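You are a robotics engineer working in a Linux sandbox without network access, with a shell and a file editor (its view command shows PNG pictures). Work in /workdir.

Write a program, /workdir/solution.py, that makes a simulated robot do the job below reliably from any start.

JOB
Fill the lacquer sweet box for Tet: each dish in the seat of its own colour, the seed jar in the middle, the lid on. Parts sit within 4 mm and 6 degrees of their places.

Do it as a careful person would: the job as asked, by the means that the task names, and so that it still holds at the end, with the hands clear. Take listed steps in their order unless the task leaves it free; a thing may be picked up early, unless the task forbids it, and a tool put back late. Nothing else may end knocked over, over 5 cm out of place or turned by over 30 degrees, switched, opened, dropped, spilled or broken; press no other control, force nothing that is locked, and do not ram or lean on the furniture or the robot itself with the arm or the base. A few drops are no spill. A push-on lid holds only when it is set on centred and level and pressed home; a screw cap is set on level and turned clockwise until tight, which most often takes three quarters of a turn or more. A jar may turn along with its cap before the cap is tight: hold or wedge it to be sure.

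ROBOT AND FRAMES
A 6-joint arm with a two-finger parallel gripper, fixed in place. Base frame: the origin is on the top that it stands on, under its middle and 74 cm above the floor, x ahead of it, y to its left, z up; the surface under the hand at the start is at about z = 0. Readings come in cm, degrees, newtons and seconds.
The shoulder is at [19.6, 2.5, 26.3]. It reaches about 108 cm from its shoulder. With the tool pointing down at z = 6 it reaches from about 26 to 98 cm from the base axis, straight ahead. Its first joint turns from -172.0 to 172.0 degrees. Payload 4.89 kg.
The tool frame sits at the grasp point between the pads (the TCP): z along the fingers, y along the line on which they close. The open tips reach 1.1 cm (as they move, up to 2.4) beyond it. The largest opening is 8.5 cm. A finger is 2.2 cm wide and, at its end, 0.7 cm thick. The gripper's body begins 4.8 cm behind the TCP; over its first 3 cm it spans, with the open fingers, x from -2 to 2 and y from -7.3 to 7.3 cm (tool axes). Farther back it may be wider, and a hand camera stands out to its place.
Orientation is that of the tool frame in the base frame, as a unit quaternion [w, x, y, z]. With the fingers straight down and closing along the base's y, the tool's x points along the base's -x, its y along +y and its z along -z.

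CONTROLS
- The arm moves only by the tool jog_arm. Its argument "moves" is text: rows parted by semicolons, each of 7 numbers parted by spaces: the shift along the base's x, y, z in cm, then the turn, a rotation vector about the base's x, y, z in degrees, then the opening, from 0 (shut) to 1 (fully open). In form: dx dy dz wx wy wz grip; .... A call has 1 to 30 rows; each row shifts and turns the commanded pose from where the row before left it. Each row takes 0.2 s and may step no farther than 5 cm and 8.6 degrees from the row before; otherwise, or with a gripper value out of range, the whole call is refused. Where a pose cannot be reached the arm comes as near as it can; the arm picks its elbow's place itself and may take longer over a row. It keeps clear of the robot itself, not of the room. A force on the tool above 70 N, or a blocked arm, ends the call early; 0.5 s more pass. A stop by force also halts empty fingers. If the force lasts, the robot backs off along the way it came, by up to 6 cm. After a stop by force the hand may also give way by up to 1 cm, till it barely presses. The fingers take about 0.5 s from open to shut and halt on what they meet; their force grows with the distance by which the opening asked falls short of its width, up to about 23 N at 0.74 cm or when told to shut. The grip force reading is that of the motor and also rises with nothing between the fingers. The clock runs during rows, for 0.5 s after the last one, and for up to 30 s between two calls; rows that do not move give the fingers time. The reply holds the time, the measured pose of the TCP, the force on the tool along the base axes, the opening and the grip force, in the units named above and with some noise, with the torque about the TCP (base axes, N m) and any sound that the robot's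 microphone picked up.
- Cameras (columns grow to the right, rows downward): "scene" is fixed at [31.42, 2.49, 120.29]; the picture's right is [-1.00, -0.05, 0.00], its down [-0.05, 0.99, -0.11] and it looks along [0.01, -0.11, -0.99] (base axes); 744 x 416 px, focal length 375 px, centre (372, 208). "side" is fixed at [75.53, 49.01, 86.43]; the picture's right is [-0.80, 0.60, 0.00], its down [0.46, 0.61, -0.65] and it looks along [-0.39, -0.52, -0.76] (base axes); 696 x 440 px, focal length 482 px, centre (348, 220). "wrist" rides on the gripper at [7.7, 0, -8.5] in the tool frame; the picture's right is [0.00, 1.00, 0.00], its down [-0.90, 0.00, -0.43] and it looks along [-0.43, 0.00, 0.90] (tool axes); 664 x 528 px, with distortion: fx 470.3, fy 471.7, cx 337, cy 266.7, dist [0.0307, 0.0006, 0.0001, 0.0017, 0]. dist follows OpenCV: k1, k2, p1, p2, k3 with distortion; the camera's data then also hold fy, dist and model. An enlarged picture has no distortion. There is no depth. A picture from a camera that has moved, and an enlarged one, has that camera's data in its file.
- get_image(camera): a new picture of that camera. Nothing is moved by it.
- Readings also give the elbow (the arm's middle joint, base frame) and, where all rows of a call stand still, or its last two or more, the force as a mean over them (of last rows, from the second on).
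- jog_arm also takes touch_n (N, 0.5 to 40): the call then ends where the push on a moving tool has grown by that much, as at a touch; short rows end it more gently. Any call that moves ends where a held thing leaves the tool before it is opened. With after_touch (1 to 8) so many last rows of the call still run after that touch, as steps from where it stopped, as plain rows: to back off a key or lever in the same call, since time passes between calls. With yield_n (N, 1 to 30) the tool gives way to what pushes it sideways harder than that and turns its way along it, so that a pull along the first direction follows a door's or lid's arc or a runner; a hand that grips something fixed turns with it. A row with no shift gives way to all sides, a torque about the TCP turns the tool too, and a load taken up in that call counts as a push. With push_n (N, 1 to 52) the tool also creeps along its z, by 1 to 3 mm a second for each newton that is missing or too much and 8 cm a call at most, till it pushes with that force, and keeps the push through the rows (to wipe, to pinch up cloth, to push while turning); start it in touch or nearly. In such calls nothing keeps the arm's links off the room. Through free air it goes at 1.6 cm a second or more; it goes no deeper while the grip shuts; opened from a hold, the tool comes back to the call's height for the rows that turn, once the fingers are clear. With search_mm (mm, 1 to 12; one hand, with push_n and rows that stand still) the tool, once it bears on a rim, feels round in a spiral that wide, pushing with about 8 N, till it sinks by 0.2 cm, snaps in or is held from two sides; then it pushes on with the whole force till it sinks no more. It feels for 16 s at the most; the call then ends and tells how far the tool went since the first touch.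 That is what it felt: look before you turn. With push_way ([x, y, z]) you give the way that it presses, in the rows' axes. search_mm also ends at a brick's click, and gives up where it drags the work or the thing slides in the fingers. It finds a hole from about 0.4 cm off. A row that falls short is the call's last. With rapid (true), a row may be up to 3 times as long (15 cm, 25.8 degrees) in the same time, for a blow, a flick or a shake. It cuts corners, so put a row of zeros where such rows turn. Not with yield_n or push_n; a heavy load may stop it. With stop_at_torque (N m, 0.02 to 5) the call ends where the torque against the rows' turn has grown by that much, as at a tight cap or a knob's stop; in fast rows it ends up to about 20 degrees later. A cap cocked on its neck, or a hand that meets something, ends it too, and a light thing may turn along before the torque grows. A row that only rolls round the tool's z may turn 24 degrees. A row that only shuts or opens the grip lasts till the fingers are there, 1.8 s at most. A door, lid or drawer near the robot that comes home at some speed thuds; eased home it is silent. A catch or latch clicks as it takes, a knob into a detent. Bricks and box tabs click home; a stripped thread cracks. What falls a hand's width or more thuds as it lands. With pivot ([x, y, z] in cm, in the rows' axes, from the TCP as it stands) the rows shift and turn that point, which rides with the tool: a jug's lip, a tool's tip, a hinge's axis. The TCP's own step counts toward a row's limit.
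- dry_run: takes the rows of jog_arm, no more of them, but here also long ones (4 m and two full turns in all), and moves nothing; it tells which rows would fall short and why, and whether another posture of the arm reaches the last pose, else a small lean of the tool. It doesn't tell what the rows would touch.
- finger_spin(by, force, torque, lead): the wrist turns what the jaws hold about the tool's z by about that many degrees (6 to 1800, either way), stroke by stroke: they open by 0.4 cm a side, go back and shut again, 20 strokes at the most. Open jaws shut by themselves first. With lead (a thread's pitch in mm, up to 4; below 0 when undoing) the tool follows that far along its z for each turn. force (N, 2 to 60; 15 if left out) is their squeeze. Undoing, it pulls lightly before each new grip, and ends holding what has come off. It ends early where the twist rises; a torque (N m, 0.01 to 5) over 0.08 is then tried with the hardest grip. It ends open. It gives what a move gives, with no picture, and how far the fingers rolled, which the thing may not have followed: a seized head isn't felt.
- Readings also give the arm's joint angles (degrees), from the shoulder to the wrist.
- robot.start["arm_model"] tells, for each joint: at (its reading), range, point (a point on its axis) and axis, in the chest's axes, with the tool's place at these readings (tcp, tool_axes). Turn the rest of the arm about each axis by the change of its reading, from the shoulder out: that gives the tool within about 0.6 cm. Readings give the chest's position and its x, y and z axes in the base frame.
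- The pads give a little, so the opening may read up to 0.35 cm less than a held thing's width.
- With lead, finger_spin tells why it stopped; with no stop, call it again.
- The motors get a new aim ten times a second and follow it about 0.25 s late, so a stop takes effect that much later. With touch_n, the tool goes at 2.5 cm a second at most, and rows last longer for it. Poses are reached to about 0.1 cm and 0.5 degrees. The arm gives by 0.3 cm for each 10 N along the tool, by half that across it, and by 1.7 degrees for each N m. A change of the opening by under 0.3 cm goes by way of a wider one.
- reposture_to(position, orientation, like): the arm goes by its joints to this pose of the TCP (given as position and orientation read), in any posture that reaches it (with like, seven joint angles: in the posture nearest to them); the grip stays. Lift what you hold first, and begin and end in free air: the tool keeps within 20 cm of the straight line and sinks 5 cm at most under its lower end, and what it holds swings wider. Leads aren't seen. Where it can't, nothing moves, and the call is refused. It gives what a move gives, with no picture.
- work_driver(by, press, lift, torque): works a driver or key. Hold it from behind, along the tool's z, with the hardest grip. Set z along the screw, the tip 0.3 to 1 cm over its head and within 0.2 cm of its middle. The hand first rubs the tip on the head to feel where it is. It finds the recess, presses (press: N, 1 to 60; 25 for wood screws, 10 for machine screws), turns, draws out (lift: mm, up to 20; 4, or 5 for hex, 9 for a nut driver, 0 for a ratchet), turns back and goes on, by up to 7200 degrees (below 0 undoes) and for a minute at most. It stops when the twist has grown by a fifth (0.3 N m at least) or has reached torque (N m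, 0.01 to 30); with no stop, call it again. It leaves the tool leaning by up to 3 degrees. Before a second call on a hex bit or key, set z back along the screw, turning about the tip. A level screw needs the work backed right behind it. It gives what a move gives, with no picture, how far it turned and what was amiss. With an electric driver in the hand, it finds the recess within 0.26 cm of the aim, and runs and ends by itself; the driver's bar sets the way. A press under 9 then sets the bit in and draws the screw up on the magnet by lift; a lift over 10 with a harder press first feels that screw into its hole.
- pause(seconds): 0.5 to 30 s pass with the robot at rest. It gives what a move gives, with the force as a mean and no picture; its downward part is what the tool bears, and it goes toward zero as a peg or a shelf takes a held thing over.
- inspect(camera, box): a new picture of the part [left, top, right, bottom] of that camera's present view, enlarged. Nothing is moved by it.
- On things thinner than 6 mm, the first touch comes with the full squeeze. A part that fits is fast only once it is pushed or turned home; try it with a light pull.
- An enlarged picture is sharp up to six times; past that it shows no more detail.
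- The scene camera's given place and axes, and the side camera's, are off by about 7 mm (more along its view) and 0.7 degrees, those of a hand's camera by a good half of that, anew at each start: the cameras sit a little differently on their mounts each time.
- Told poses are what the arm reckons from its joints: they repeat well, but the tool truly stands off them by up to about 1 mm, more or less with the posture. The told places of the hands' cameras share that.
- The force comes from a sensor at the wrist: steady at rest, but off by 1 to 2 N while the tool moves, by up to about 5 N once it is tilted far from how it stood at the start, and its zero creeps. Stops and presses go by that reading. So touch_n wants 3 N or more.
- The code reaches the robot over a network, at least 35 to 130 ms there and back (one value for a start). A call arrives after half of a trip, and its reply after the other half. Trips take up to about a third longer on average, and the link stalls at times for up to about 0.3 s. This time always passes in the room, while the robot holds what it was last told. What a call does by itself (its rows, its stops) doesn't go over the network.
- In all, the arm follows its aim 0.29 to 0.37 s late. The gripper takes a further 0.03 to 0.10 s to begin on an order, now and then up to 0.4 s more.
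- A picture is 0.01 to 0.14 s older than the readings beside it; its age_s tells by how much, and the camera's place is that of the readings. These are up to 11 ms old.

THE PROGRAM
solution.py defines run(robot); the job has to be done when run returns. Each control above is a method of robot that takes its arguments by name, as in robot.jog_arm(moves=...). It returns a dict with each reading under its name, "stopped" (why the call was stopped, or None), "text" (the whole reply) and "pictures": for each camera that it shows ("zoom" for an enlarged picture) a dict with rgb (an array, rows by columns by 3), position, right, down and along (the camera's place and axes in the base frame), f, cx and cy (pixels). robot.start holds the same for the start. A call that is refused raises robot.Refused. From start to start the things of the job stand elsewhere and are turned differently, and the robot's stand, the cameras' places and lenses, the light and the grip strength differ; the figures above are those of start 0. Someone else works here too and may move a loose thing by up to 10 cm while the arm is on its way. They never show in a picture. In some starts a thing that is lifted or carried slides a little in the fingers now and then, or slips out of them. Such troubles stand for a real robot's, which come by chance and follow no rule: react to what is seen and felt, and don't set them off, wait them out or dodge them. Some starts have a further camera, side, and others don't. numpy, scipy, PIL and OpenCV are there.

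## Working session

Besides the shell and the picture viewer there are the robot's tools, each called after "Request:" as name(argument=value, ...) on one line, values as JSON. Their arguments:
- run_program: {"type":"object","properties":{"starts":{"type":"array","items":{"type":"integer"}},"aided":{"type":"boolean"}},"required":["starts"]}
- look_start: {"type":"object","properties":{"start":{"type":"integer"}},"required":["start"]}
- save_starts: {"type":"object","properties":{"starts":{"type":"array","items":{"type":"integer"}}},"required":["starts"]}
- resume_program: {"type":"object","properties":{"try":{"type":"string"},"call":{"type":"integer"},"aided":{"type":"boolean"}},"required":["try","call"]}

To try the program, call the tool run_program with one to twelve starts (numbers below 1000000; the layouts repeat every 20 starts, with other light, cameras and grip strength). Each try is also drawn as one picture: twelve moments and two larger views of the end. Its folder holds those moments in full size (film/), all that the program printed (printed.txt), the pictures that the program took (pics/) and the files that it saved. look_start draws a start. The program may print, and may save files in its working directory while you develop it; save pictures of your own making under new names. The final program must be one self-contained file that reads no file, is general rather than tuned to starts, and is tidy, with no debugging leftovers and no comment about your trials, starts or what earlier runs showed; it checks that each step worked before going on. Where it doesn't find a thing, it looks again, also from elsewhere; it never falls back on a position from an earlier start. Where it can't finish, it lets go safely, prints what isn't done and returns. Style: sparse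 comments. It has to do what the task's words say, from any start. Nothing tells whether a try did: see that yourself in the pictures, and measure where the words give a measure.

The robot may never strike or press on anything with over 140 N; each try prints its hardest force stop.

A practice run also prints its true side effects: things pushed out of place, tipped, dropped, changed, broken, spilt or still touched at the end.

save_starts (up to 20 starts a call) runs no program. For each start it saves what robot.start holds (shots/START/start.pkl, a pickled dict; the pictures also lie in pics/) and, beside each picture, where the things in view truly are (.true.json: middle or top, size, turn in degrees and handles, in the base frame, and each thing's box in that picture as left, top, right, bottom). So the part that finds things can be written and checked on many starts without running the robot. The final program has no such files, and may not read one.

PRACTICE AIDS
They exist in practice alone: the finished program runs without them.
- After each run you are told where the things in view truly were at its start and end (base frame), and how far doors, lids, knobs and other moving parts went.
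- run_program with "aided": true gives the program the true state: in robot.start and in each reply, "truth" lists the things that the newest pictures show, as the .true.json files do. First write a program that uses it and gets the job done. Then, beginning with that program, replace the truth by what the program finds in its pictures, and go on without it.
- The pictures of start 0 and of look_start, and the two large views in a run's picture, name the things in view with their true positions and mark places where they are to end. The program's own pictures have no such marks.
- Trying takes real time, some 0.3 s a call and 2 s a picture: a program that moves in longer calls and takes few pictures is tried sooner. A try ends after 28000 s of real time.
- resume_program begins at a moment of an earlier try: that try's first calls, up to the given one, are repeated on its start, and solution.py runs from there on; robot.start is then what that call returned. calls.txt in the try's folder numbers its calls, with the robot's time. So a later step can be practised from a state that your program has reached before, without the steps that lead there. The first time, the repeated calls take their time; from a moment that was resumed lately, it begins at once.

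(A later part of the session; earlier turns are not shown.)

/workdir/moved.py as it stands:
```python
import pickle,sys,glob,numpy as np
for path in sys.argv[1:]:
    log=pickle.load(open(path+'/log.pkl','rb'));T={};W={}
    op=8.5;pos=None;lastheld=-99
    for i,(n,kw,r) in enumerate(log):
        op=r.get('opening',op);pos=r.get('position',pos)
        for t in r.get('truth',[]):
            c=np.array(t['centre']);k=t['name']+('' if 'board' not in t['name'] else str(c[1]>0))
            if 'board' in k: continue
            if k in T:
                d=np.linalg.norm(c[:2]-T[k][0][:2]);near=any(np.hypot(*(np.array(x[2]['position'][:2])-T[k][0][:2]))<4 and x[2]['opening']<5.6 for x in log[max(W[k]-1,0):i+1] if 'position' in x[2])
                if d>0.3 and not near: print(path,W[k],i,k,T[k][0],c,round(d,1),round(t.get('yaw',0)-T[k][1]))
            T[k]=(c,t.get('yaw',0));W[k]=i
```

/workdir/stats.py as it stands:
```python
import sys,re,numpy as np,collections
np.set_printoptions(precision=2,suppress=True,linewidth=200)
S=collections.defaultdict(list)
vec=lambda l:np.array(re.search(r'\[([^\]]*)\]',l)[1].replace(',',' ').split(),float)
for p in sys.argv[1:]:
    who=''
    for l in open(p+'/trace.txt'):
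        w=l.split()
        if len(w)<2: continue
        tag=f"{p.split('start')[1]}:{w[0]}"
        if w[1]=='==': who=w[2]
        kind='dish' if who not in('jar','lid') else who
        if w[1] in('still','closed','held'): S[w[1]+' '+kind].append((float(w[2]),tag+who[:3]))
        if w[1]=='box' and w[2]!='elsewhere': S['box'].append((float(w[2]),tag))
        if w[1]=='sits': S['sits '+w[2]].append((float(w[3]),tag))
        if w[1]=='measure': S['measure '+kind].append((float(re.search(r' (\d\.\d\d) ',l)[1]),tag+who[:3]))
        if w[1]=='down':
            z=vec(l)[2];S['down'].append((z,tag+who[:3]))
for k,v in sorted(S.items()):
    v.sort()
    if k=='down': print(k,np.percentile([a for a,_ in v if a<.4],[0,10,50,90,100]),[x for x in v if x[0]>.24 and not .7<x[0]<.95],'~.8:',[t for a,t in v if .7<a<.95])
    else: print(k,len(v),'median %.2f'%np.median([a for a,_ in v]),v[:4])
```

Request:
run_program(starts=[14,1,6,7,8,11], aided=true)

```text
start 14: the program ran to its end; ended at 472 s after 268 calls; force stops 0; side effects: none; picture: runs/014_start14/film.png
truly, at the start (base frame, cm): lacquer sweet box middle [32.6, -47.1, 1.6], turned 90.0 degrees; blue sweet dish middle [40.0, -94.3, 2.6], turned 106.0 degrees; red sweet dish middle [30.8, -82.6, 2.6], turned -180.0 degrees; white sweet dish middle [57.1, -57.7, 1.8], turned -159.0 degrees; green sweet dish middle [29.6, -91.8, 2.6], turned -92.0 degrees; pink sweet dish middle [19.8, -86.8, 2.6], turned 100.0 degrees; yellow sweet dish middle [22.5, -74.4, 2.6], turned 172.0 degrees; seed jar middle [49.0, -40.1, 2.8], turned 144.0 degrees; lacquer lid middle [35.1, -12.3, 5.4], turned -84.0 degrees
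truly, at the end (base frame, cm): lacquer sweet box middle [32.6, -47.1, 1.6], turned 90.0 degrees; blue sweet dish middle [26.4, -47.0, 3.4], turned -90.0 degrees; red sweet dish middle [38.9, -47.1, 3.4], turned 89.0 degrees; white sweet dish middle [35.8, -52.5, 3.4], turned 30.0 degrees; green sweet dish middle [29.5, -41.6, 3.4], turned -150.0 degrees; pink sweet dish middle [29.5, -52.5, 3.4], turned -31.0 degrees; yellow sweet dish middle [35.7, -41.7, 3.4], turned 150.0 degrees; seed jar middle [32.5, -47.1, 4.4], turned 144.0 degrees; lacquer lid middle [32.7, -47.1, 6.2], turned 150.0 degrees; bamboo board middle [28.6, -16.4, 0.6], turned 91.0 degrees; bamboo board middle [29.4, -81.3, 0.6], turned 88.0 degrees
190 the white dish slipped from the fingers
268 The box is filled and closed.
real 745 s cpu 28 s

start 1: the program ran to its end; ended at 702 s after 371 calls; force stops 0; side effects: none; picture: runs/014_start1/film.png
truly, at the start (base frame, cm): lacquer sweet box middle [33.0, -8.0, 1.6], turned 90.0 degrees; blue sweet dish middle [51.5, -49.1, 1.8], turned 168.0 degrees; red sweet dish middle [52.2, -38.6, 1.8], turned 178.0 degrees; white sweet dish middle [55.0, -23.3, 1.8], turned 110.0 degrees; green sweet dish middle [21.2, -53.4, 2.6], turned -129.0 degrees; pink sweet dish middle [18.0, -39.8, 2.6], turned -163.0 degrees; yellow sweet dish middle [28.2, -33.0, 2.6], turned -92.0 degrees; seed jar middle [48.1, -1.0, 2.8], turned 8.0 degrees; lacquer lid middle [31.3, 27.0, 5.4], turned 83.0 degrees; bamboo board middle [29.7, 23.6, 0.6], turned 83.0 degrees
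truly, at the end (base frame, cm): lacquer sweet box middle [33.0, -8.0, 1.6], turned 90.0 degrees; blue sweet dish middle [26.8, -8.0, 3.4], turned -91.0 degrees; red sweet dish middle [39.3, -7.9, 3.4], turned 90.0 degrees; white sweet dish middle [36.1, -13.4, 3.4], turned 30.0 degrees; green sweet dish middle [29.9, -2.6, 3.4], turned -150.0 degrees; pink sweet dish middle [29.9, -13.5, 3.4], turned -30.0 degrees; yellow sweet dish middle [36.0, -2.6, 3.4], turned 150.0 degrees; seed jar middle [33.0, -8.1, 4.4], turned 8.0 degrees; lacquer lid middle [32.9, -8.0, 6.2], turned -150.0 degrees; bamboo board middle [29.7, 23.6, 0.6], turned 83.0 degrees; bamboo board middle [27.4, -43.5, 0.6], turned 88.0 degrees
 90 the blue dish does not go into its place
129 the green dish is not where it was
245 the pink dish slipped from the fingers
371 The box is filled and closed.
real 1164 s cpu 46 s

start 6: the program ran to its end; ended at 456 s after 236 calls; force stops 0; side effects: none; picture: runs/014_start6/film.png
truly, at the start (base frame, cm): lacquer sweet box middle [32.2, -19.8, 1.6], turned 95.0 degrees; blue sweet dish middle [34.0, -63.8, 2.6], turned 4.0 degrees; red sweet dish middle [37.1, -51.7, 2.6], turned -82.0 degrees; white sweet dish middle [17.9, -47.5, 2.6], turned 95.0 degrees; green sweet dish middle [19.2, -61.1, 2.6], turned 166.0 degrees; pink sweet dish middle [28.7, -53.0, 2.6], turned 98.0 degrees; yellow sweet dish middle [51.1, -48.4, 1.8], turned -36.0 degrees; seed jar middle [52.9, -4.0, 2.8], turned 128.0 degrees; lacquer lid middle [34.1, 19.7, 5.4], turned 104.0 degrees
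truly, at the end (base frame, cm): lacquer sweet box middle [32.2, -19.8, 1.6], turned 95.0 degrees; blue sweet dish middle [25.9, -20.4, 3.4], turned -85.0 degrees; red sweet dish middle [38.4, -19.3, 3.4], turned 95.0 degrees; white sweet dish middle [35.8, -25.0, 3.4], turned 35.0 degrees; green sweet dish middle [28.6, -14.7, 3.4], turned -145.0 degrees; pink sweet dish middle [29.6, -25.5, 3.4], turned -25.0 degrees; yellow sweet dish middle [34.8, -14.2, 3.4], turned 155.0 degrees; seed jar middle [32.1, -19.9, 4.4], turned 13.0 degrees; lacquer lid middle [32.0, -19.9, 6.2], turned -145.0 degrees; bamboo board middle [28.2, -53.0, 0.6], turned 98.0 degrees; bamboo board middle [28.1, 16.4, 0.6], turned 88.0 degrees
236 The box is filled and closed.
real 717 s cpu 30 s

start 7: the program ran to its end; ended at 486 s after 256 calls; force stops 0; side effects: none; picture: runs/014_start7/film.png
truly, at the start (base frame, cm): lacquer sweet box middle [32.4, -8.8, 1.6], turned 87.0 degrees; blue sweet dish middle [51.6, -40.0, 1.8], turned -22.0 degrees; red sweet dish middle [47.8, -52.3, 2.1], turned -13.0 degrees; white sweet dish middle [43.7, -27.2, 2.6], turned 14.0 degrees; green sweet dish middle [27.8, -52.3, 2.6], turned -147.0 degrees; pink sweet dish middle [31.5, -39.5, 2.6], turned 90.0 degrees; yellow sweet dish middle [21.6, -31.6, 2.6], turned -161.0 degrees; seed jar middle [59.6, 3.1, 2.8], turned 110.0 degrees; lacquer lid middle [29.3, 27.0, 5.4], turned 86.0 degrees
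truly, at the end (base frame, cm): lacquer sweet box middle [32.4, -8.8, 1.6], turned 87.0 degrees; blue sweet dish middle [26.2, -8.5, 3.4], turned -93.0 degrees; red sweet dish middle [38.7, -9.1, 3.4], turned 87.0 degrees; white sweet dish middle [35.3, -14.4, 3.4], turned 27.0 degrees; green sweet dish middle [29.6, -3.2, 3.4], turned -153.0 degrees; pink sweet dish middle [29.2, -14.2, 3.4], turned -33.0 degrees; yellow sweet dish middle [35.7, -3.5, 3.4], turned 147.0 degrees; seed jar middle [32.4, -8.8, 4.4], turned -73.0 degrees; lacquer lid middle [32.4, -8.7, 6.2], turned -153.0 degrees; bamboo board middle [31.0, -39.5, 0.6], turned 90.0 degrees; bamboo board middle [27.8, 23.6, 0.6], turned 86.0 degrees
256 The box is filled and closed.
real 787 s cpu 33 s

start 8: the program ran to its end; ended at 464 s after 260 calls; force stops 0; side effects: none; picture: runs/014_start8/film.png
truly, at the start (base frame, cm): lacquer sweet box middle [41.4, -7.5, 1.6], turned -170.0 degrees; blue sweet dish middle [50.4, -50.8, 1.8], turned -38.0 degrees; red sweet dish middle [36.1, -31.5, 2.6], turned 4.0 degrees; white sweet dish middle [52.4, -36.3, 1.8], turned 117.0 degrees; green sweet dish middle [26.5, -50.5, 2.6], turned -99.0 degrees; pink sweet dish middle [28.1, -40.1, 2.6], turned 81.0 degrees; yellow sweet dish middle [19.4, -32.7, 2.6], turned -109.0 degrees; seed jar middle [47.1, 12.6, 2.8], turned 148.0 degrees; lacquer lid middle [29.4, 27.1, 5.4], turned 86.0 degrees; racket charging dock middle [7.0, -64.0, 30.1], turned -180.0 degrees; bamboo board middle [27.6, -40.0, 0.6], turned 81.0 degrees; mosquito racket middle [7.0, -64.0, 50.9], turned 180.0 degrees
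truly, at the end (base frame, cm): lacquer sweet box middle [41.4, -7.5, 1.6], turned -170.0 degrees; blue sweet dish middle [42.4, -13.6, 3.4], turned 10.0 degrees; red sweet dish middle [40.3, -1.4, 3.4], turned -170.0 degrees; white sweet dish middle [46.1, -3.5, 3.4], turned 130.0 degrees; green sweet dish middle [36.5, -11.5, 3.4], turned -50.0 degrees; pink sweet dish middle [47.3, -9.7, 3.4], turned 70.0 degrees; yellow sweet dish middle [35.6, -5.4, 3.4], turned -110.0 degrees; seed jar middle [41.4, -7.6, 4.4], turned 98.0 degrees; lacquer lid middle [41.2, -7.6, 6.2], turned -50.0 degrees; bamboo board middle [28.9, 25.2, 0.6], turned 91.0 degrees; bamboo board middle [27.6, -40.0, 0.6], turned 81.0 degrees
204 the jar is not where it was
260 The box is filled and closed.
real 821 s cpu 35 s

start 11: the program ran to its end; ended at 448 s after 236 calls; force stops 0; side effects: none; picture: runs/014_start11/film.png
truly, at the start (base frame, cm): lacquer sweet box middle [36.2, -7.5, 1.6], turned 3.0 degrees; blue sweet dish middle [25.5, -53.4, 2.6], turned 139.0 degrees; red sweet dish middle [37.7, -43.1, 2.6], turned -96.0 degrees; white sweet dish middle [50.1, -46.9, 1.8], turned 75.0 degrees; green sweet dish middle [52.0, -33.4, 1.8], turned -86.0 degrees; pink sweet dish middle [20.5, -32.5, 2.6], turned -158.0 degrees; yellow sweet dish middle [30.4, -31.8, 2.6], turned -96.0 degrees; seed jar middle [50.5, 18.2, 2.8], turned -170.0 degrees; lacquer lid middle [31.6, 26.3, 5.4], turned 87.0 degrees; bamboo board middle [28.8, -42.1, 0.6], turned 84.0 degrees
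truly, at the end (base frame, cm): lacquer sweet box middle [36.2, -7.5, 1.6], turned 3.0 degrees; blue sweet dish middle [35.8, -1.3, 3.4], turned -177.0 degrees; red sweet dish middle [36.5, -13.7, 3.4], turned 3.0 degrees; white sweet dish middle [30.9, -10.8, 3.4], turned -57.0 degrees; green sweet dish middle [41.5, -4.0, 3.4], turned 123.0 degrees; pink sweet dish middle [30.6, -4.6, 3.4], turned -116.0 degrees; yellow sweet dish middle [41.8, -10.3, 3.4], turned 64.0 degrees; seed jar middle [36.1, -7.5, 4.4], turned 73.0 degrees; lacquer lid middle [36.1, -7.5, 6.2], turned -117.0 degrees; bamboo board middle [30.2, 22.8, 0.6], turned 87.0 degrees; bamboo board middle [28.8, -42.1, 0.6], turned 84.0 degrees
236 The box is filled and closed.
real 746 s cpu 31 s
```

```bash
cd /workdir && python3 stats.py runs/014* ; python3 moved.py runs/014*; sed -n 1,110p runs/014_start1/trace.txt | cut -c1-170
```

```text
box 165 median 0.41 [(0.05, '8:225'), (0.09, '8:236'), (0.12, '11:99'), (0.14, '11:198')]
closed dish 42 median 0.83 [(0.43, '11:144gre'), (0.59, '11:96blu'), (0.61, '14:100blu'), (0.62, '6:122pin')]
closed jar 6 median 0.53 [(0.29, '11:192jar'), (0.5, '6:192jar'), (0.52, '1:327jar'), (0.53, '7:210jar')]
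closed lid 6 median 0.62 [(0.32, '11:221lid'), (0.49, '14:254lid'), (0.55, '8:246lid'), (0.7, '7:241lid')]
down [-0.09 -0.03  0.02  0.15  0.31] [(np.float64(0.29), '8:149blu'), (np.float64(0.29), '8:171whi'), (np.float64(0.3), '11:107blu'), (np.float64(0.31), '7:84blu'), (np.float64(0.52), '8:141blu'), (np.float64(0.53), '8:145blu'), (np.float64(0.69), '1:65blu'), (np.float64(0.69), '1:85blu'), (np.float64(0.7), '1:81blu'), (np.float64(1.46), '1:73blu'), (np.float64(1.62), '1:229pin'), (np.float64(1.77), '1:94blu'), (np.float64(1.98), '1:89blu')] ~.8: ['1:61blu', '1:77blu', '1:69blu', '8:125blu', '8:129blu', '14:86blu', '7:61blu', '8:133blu', '8:137blu']
held dish 88 median 0.81 [(0.35, '7:79blu'), (0.47, '7:82blu'), (0.5, '6:106yel'), (0.51, '6:103yel')]
held jar 12 median 0.56 [(0.49, '1:330jar'), (0.5, '11:195jar'), (0.5, '6:195jar'), (0.51, '1:333jar')]
held lid 12 median 0.83 [(0.61, '8:249lid'), (0.63, '8:252lid'), (0.72, '11:228lid'), (0.75, '11:225lid')]
measure dish 43 median 0.86 [(0.68, '7:93gre'), (0.72, '6:50gre'), (0.73, '8:66gre'), (0.74, '1:127gre')]
measure jar 7 median 0.61 [(0.02, '8:204jar'), (0.6, '14:223jar'), (0.61, '11:187jar'), (0.61, '1:322jar')]
measure lid 6 median 0.86 [(0.79, '6:216lid'), (0.84, '11:216lid'), (0.86, '1:351lid'), (0.86, '7:236lid')]
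sits jar 13 median 0.46 [(0.28, '11:211'), (0.41, '8:236'), (0.42, '11:203'), (0.42, '6:211')]
sits lid 6 median 0.83 [(0.56, '8:259'), (0.72, '14:267'), (0.77, '11:235'), (0.9, '6:235')]
still dish 43 median 0.86 [(0.03, '1:129gre'), (0.69, '7:95gre'), (0.69, '8:68gre'), (0.7, '11:141gre')]
still jar 6 median 0.58 [(0.54, '11:189jar'), (0.57, '1:324jar'), (0.57, '6:189jar'), (0.59, '14:225jar')]
still lid 6 median 0.83 [(0.79, '11:218lid'), (0.82, '1:353lid'), (0.83, '7:238lid'), (0.83, '8:243lid')]
runs/014_start1 127 128 green sweet dish [ 21.2 -53.4   2.6] [ 26.5 -50.7   2.6] 5.9 -7
runs/014_start8 201 202 seed jar [47.1 12.6  2.8] [54.6 11.6  2.8] 7.6 0
runs/014_start8 202 203 seed jar [54.6 11.6  2.8] [54.9 11.5  2.8] 0.3 0
 15 calibrated 5 [32.92 -7.89 -0.    0.    0.    0.08] [-0.49  0.66  0.37  0.09  0.48  0.09] 0.37
 42 survey [('lid', [31.3, 27.0, 0.8]), ('jar', [48.0, -0.9, -0.0]), ('dish', [55.1, -23.3, -0.0]), ('dish', [52.1, -38.4, 0.1]), ('dish', [28.1, -33.0, 0.6]), ('dish', [
 44 == blue dish [-5.  -5.1 -4.4 -0.  -4.5 -1.8] ('blue', array([-0.07, -0.06, -0.05,  0.12]))
 45    move True (90, 32) cost 25 6.6
 48       measure blue dish 0.89 1.00 [ 0.11  0.11  0.19 -0.    0.   -0.02]
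 48       levels [-0.15  0.65] ['0.93']
 48       near ('blue', array([-0.14,  0.07, -0.  ,  0.11]))
 50       still 0.87 1.00
 53       closed 0.92 [-0.02 -0.06  0.    0.   -0.    0.02] -0.013934569783981133
 56       held 0.55 [-0.05  0.06  0.12  8.61 -0.05  0.03] 5.28
 56       box 0.44 0.26 [ 0.04 -0.02  0.07]
 59       held 0.57 [-0.01 -0.   -0.14  0.2  -0.01 -0.1 ] 5.28
 59       box 0.49 0.23 [-0.06 -0.02 -0.2 ]
 61       down [ 0.03 -0.07  0.72 -0.15 -0.26  0.15] [-0.3 -0.1 -0.4]
 63       held 0.57 [-0.   -0.   -0.09 -0.37  0.07 -0.11] 5.28
 63       box 0.49 0.24 [0.03 0.02 0.  ]
 65       down [ 0.03  0.01  0.69  0.33 -0.25 -0.29] [ 0.   0.5 -1.7]
 67       held 0.57 [-0.   -0.01 -0.08 -0.23 -0.05 -0.05] 5.28
 67       box 0.49 0.24 [0.   0.02 0.11]
 69       down [ 0.04 -0.04  0.73 -0.18 -0.23  0.11] [-0.6 -0.4 -0.5]
 71       held 0.57 [-0.01 -0.   -0.11 -0.59 -0.12 -0.1 ] 5.28
 71       box 0.51 0.23 [ 0.    0.03 -0.1 ]
 73       down [-0.08 -0.03  1.46 -0.1   0.05  0.29] [ 0.1  0.1 -2.6]
 75       held 0.57 [-0.   -0.   -0.07 -0.06 -0.   -0.1 ] 5.28
 75       box 0.46 0.24 [-0.01 -0.03  0.02]
 77       down [-0.01  0.02  0.72  0.18 -0.23  0.2 ] [ 0.2 -0.4 -0.6]
 79       held 0.57 [-0.   -0.   -0.09 -0.66 -0.02 -0.08] 5.28
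 79       box 0.52 0.24 [ 0.01 -0.01  0.01]
 81       down [-0.06  0.01  0.7   0.18 -0.23  0.19] [ 0.3  0.3 -1. ]
 83       held 0.57 [-0.01 -0.   -0.1  -0.14  0.07 -0.15] 5.28
 83       box 0.53 0.23 [ 0.01 -0.01  0.04]
 85       down [ 0.03  0.01  0.69  0.18 -0.29  0.  ] [-1.   0.7 -1.9]
 87       held 0.57 [-0.   -0.   -0.1  -0.45 -0.12 -0.11] 5.28
 87       box 0.48 0.24 [0.   0.04 0.  ]
 89       down [-0.05  0.05  1.98  0.08  0.36 -0.33] [ 0.8  0.7 -3. ]
 90 the blue dish does not go into its place
 94       down [ 0.06  0.03  1.77 -0.04 -0.24  0.06] [-0.1  1.3 -0.3]
 99       box 0.57 0.99 [-0.02 -0.04 -0.02]
101 == blue dish [-8.  -8.2 -7.1 -0.  -7.2 -3.2] ('blue', array([-0.08, -0.  , -0.03,  0.44]))
102    move True (90, 39) cost 28 6.6
105       measure blue dish 0.88 1.00 [ 0.08  0.07  0.14 -0.    0.    0.07]
105       levels [-0.11  0.69] ['0.95']
105       near ('blue', array([-0.13,  0.08, -0.  ,  0.54]))
107       still 0.85 0.97
110       closed 0.92 [-0.02  0.02  0.   -0.   -0.   -0.01] -0.007190286701389698
113       held 0.58 [-0.04  0.06  0.09  1.06 -0.06 -0.09] 5.33
113       box 0.45 0.24 [0.02 0.02 0.01]
116       held 0.60 [-0.04  0.05  0.05  0.34  0.07 -0.17] 5.33
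116       box 0.49 0.23 [-0.03  0.01 -0.12]
118       down [-0.03  0.03 -0.02  0.12 -0.25 -0.28] [-0.4  0.4 -0.1]
121       box 0.49 0.39 [ 0.03 -0.02  0.16]
123 == green dish [-11.8 -10.9   0.  -13.2 -14.4 -11.2] ('gree', array([-0.06, -0.23, -0.25,  0.65]))
124    move True (90, -18) cost 17 6.6
127       measure green dish 0.74 1.00 [ 0.15 -0.26  0.3  -0.   -0.   -0.27]
127       levels [-0.86 -0.06] ['0.76']
127       near ('gree', array([-0.04,  0.05, -0.  ,  0.4 ]))
129       still 0.03 1.00
129 the green dish is not where it was
132       box 0.59 0.87 [-0.01  0.01  0.04]
134 == green dish [ -8.6  -6.7   0.  -10.2 -10.9  -8.1] ('gree', array([ 0.01,  0.03, -0.11,  0.84]))
135    move True (90, -18) cost 17 6.6
138       measure green dish 0.85 1.00 [ 0.14  0.01  0.06 -0.    0.   -0.15]
138       levels [-0.75  0.05] ['0.85']
138       near ('gree', array([-0.08,  0.13, -0.  ,  0.68]))
140       still 0.86 1.00
143       closed 0.86 [-0.01  0.01 -0.   -0.    0.    0.18] -0.022289502194154695
146       held 0.92 [-0.01 -0.04 -0.36  1.57 -0.2  -0.08] 5.28
146       box 0.51 0.29 [-0.02 -0.04  0.02]
149       held 0.91 [ 0.   -0.01  0.01 -0.11 -0.05  0.02] 5.28
149       box 0.49 0.21 [ 0.02  0.02 -0.1 ]
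151       down [-0.05 -0.03  0.01  0.15 -0.36 -0.21] [1.5 1.7 4.3]
154       box 0.54 0.29 [ 0.   -0.01 -0.02]
156 == pink dish [ -8.  -14.8 -16.6 -15.2   0.  -14.6] ('pink', array([-0.2 , -0.22, -0.32,  0.05]))
161       spot [ 53.43 -10.92]
164       spot [57.65 -8.07]
164       spot [57.43 -4.63]
168       spot [49.59 10.34]
172       spot [  8.57 -31.17]
175 == yellow dish [-17.    0.  -12.8 -21.  -21.4 -19.8] ('yell', array([-0.11, -0.03, -0.09,  0.63]))
176    move True (-90, 0) cost 10 6.6
180       measure yellow dish 0.96 1.00 [-0.   -0.18  0.14  0.   -0.   -0.28]
180       levels [-0.85 -0.05] ['0.72']
180       near ('yell', array([-0.11,  0.17, -0.  ,  0.35]))
182       still 0.91 1.00
185       closed 0.88 [ 0.05 -0.03 -0.    0.    0.    0.11] 0.01530076952894848
188       held 0.68 [ 0.04 -0.01  0.04  0.37  0.02 -0.3 ] 5.33
188       box 0.40 0.18 [-0.03  0.02  0.1 ]
191       held 0.68 [ 0.04 -0.03  0.01  0.19  0.17 -0.33] 5.33
191       box 0.32 0.11 [-0.04  0.05  0.21]
193       down [-0.03 -0.    0.04 -0.05 -0.08 -0.21] [-0.5  0.2 -1.1]
196       box 0.40 0.25 [ 0.07 -0.07 -0.31]
198 == pink dish [-12.8 -24.  -27.1 -24.8   0.  -23.5] ('pink', array([-0.22, -0.24, -0.33,  0.13]))
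203       spot [ 53.45 -10.94]
206       spot [57.67 -8.09]
206       spot [57.45 -4.65]
210       spot [49.62 10.32]
214       spot [ 33.78 -36.62]
217    move False (90, -10) cost 7 6.6
220       measure pink dish 0.95 1.00 [ 0.24 -0.22  0.33 -0.   -0.   -0.33]
220       levels [-0.8 -0. ] ['0.93']
220       near ('pink', array([-0.09,  0.05, -0.  , -0.21]))
222       still 0.93 1.00
225       closed 0.68 [-0.02  0.   -0.   -0.    0.    0.01] -0.02560564802268959
229       down [-0.02  0.    1.62  0.17 -0.05 -0.14] [ 0.5 -0.1 -0.3]
234 == pink dish [-14.4 -27.5 -31.2 -28.6   0.  -26.7] ('pink', array([-0.06, -0.09, -0.05, -0.28]))
236    move True (90, 10) cost 10 6.6
239       measure pink dish 0.86 1.00 [-0.08 -0.13  0.06 -0.    0.    0.31]
239       levels [-0.82 -0.02] ['0.81']
239       near ('pink', array([-0.06,  0.05, -0.  ,  0.01]))
241       still 0.86 1.00
```

```bash
cd /workdir && cat dev.py; grep -n "" runs/014_start8/trace.txt | sed -n '/11[0-9] ==/,/15[0-9] ==/p' | cut -d: -f2- | cut -c1-150; echo; grep "^ *[4-8][0-9] " runs/014_start7/trace.txt | cut -c1-150; echo;  grep "^ *\([6-9][0-9]\|10[0-9]\) " runs/014_start14/trace.txt | cut -c1-150
```

```text
import pickle, json, glob, time, sys
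exec(''.join(open(f).read() for f in sorted(glob.glob('/workdir/src/[a-d]_*.py'))))
np.set_printoptions(precision=2,suppress=True,linewidth=200)
def truth_pose(t):
    c=t['centre'];z=c[2]-t['size'][2]/2
    return upright(c[0],c[1],z,t['yaw']-90)
def shape_of(n): return DISH if 'dish' in n else BOX if 'sweet box' in n else JAR if 'jar' in n else LID if 'lid' in n else None
def draw(im,view,shape,m,col=(255,255,0)):
    for a,b,f in zip(apply(m,shape.middle-shape.half*.6),apply(m,shape.middle+shape.half*.6),shape.face@m[:3,:3].T):
        if (view.eye-a)@f>0: cv2.line(im,*[tuple(np.round(view.project(q)*16).astype(int).tolist()) for q in (a,b)],col,1,cv2.LINE_AA,4)
def bgr(view): return np.ascontiguousarray(np.clip(view.rgb,0,255).astype(np.uint8)[:,:,::-1])
def start(s):
    d=pickle.load(open(f'/workdir/shots/{s}/start.pkl','rb'));T={}
    for f in glob.glob(f'/workdir/shots/{s}/pics/*.true.json'):
        for t in json.load(open(f))['things']: T[t['name']]=t
    return d,T
def loadlog(path):
    log=pickle.load(open(glob.glob(f'/workdir/runs/{path}/log.pkl')[0],'rb'));out=[];op=8.5;T={}
    for i,(n,kw,r) in enumerate(log):
        op=r.get('opening',op);T={**T,**{t['name']:t for t in r.get('truth',[])}}
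        for cam,p in r.get('pictures',{}).items(): out.append(dict(i=i,cam=cam,pic=p,opening=op,truth=T,fresh=[t['name'] for t in r.get('truth',[])]))
    return log,out
def tile(ims,cols,path='/workdir/pics/t.png',sc=1):
    ims=[cv2.resize(im,None,fx=sc,fy=sc,interpolation=cv2.INTER_AREA) if sc!=1 else im for im in ims]
    h=max(i.shape[0] for i in ims);w=max(i.shape[1] for i in ims)
    ims=[np.pad(i,((0,h-i.shape[0]),(0,w-i.shape[1]),(0,0))) for i in ims]
    while len(ims)%cols: ims.append(ims[0]*0)
    cv2.imwrite(path,np.vstack([np.hstack(ims[i:i+cols]) for i in range(0,len(ims),cols)]))
def label(im,t): cv2.putText(im,str(t),(4,16),0,.55,(0,255,255),1,cv2.LINE_AA);return im
def mount_of(path):
    import re
    import os
    f=f'/workdir/runs/{path}/trace.txt'
    l=[x for x in open(f if os.path.exists(f) else f.replace('trace','printed')) if 'calibrated' in x][-1]
    a,b=[np.array(x.split(),float) for x in re.findall(r'\[(.*?)\]',l)];return step_pose(a),step_pose(b)
def replay(path):
    log,P=loadlog(path);box,mount=mount_of(path)
    return log,{p['i']:(View(p['pic'],mount,p['opening']) if p['cam'] in('wrist','zoom') else View(p['pic']),p['truth']) for p in P},box

 42 survey [('lid', [29.4, 27.2, 0.7]), ('jar', [59.7, 3.3, -0.1]), ('dish', [51.6, -40.1, -0.3]), ('dish', [43.5, -27.4, 0.2]), ('dish', [21.2, -31.6
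 44 == blue dish [-12.6 -13.  -11.1   0.  -11.5  -8.9] ('blue', array([ 0.09,  0.05, -0.12, -0.92]))
 47       spot [ 52.07 -15.02]
 49    move False (90, -10) cost 11 6.6
 52       measure blue dish 0.84 1.00 [-0.12 -0.07  0.06  0.   -0.    0.16]
 52       levels [0.03 0.83] ['0.83']
 52       near ('blue', array([ 0.06,  0.2 , -0.03, -0.77]))
 54       still 0.86 1.00
 57       closed 0.91 [-0.05 -0.   -0.   -0.   -0.    0.18] 0.010646383360433647
 61       down [ 0.04  0.    0.81 -0.42 -0.09 -0.45] [-0.3  0.   0.2]
 66 == blue dish [-16.5 -16.9 -14.7   0.  -14.9 -11.2] ('blue', array([-0.  ,  0.14, -0.03, -0.56]))
 67    move True (90, 32) cost 24 6.6
 70       measure blue dish 0.82 1.00 [-0.09  0.11  0.14 -0.   -0.    0.48]
 70       levels [-0.13  0.67] ['0.76']
 70       near ('blue', array([-0.1 ,  0.27, -0.03, -0.44]))
 72       still 0.82 0.91
 75       closed 0.81 [-0.08 -0.02  0.    0.   -0.    0.09] 0.0003745332666975675
 79       held 0.35 [-0.22  0.17 -0.47  8.05 -0.11 -0.13] 5.28
 79       box 0.42 0.29 [ 0.01 -0.05  0.04]
 82       held 0.47 [-0.09  0.12 -0.43 10.7   0.01 -0.91] 5.28
 82       box 0.41 0.27 [-0.04 -0.01 -0.11]
 84       down [-0.   -0.03  0.31 -0.02 -0.17 -0.12] [1.5 1.4 0.6]
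 87       box 0.52 0.37 [-0.   -0.02  0.2 ]
 89 == green dish [-10.7  -7.6   0.  -13.1 -13.7 -10.3] ('gree', array([ 0.04, -0.26, -0.59, -0.36]))

 60       held 0.83 [ 0.   -0.03  0.02 -0.22 -0.4  -0.33] 5.28
 60       box 0.49 0.25 [ 0.01 -0.02 -0.01]
 62       down [ 0.06 -0.   -0.05 -0.15 -0.12  0.39] [ 0.4 -0.2  0.7]
 65       box 0.55 0.41 [ 0.02 -0.   -0.04]
 68 == blue dish [-20.  -19.3 -19.1   0.  -17.1 -15.2] ('blue', array([ 0.08, -0.49, -0.19, -0.68]))
 71       spot [ 50.01 -69.77]
 74    move False (-90, -25) cost 53 6.6
 77       measure blue dish 0.81 1.00 [ 0.09  0.51  0.18  0.    0.   -0.1 ]
 77       levels [-0.82 -0.02] ['0.71']
 77       near ('blue', array([ 0.04,  0.02, -0.04, -0.77]))
 79       still 0.78 1.00
 82       closed 0.89 [ 0.08 -0.03 -0.    0.   -0.   -0.2 ] 0.04260180196217204
 86       down [ 0.04  0.01  0.81  0.28  0.28 -0.15] [-0.7 -0.4  0.6]
 91 == blue dish [-25.  -24.6 -23.2   0.  -21.7 -19.7] ('blue', array([ 0.11, -0.03, -0.11, -0.43]))
 92    move True (90, 10) cost 13 6.6
 95       measure blue dish 0.81 1.00 [ 0.24  0.15 -0.02 -0.    0.    0.18]
 95       levels [0.09 0.89] ['0.61']
 95       near ('blue', array([-0.11,  0.11, -0.04, -0.3 ]))
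 97       still 0.86 1.00
100       closed 0.61 [-0.03 -0.01 -0.   -0.   -0.   -0.1 ] -0.015361441848762269
103       held 0.86 [ 0.01  0.03 -0.01  0.87  0.15  0.04] 5.28
103       box 0.39 0.20 [ 0.04 -0.02  0.01]
106       held 0.86 [ 0.01  0.02 -0.    0.83  0.26  0.02] 5.28
106       box 0.34 0.11 [-0.02  0.03  0.04]
108       down [ 0.06 -0.01  0.01 -0.21 -0.34  0.12] [-0.5  0.   0.5]
```

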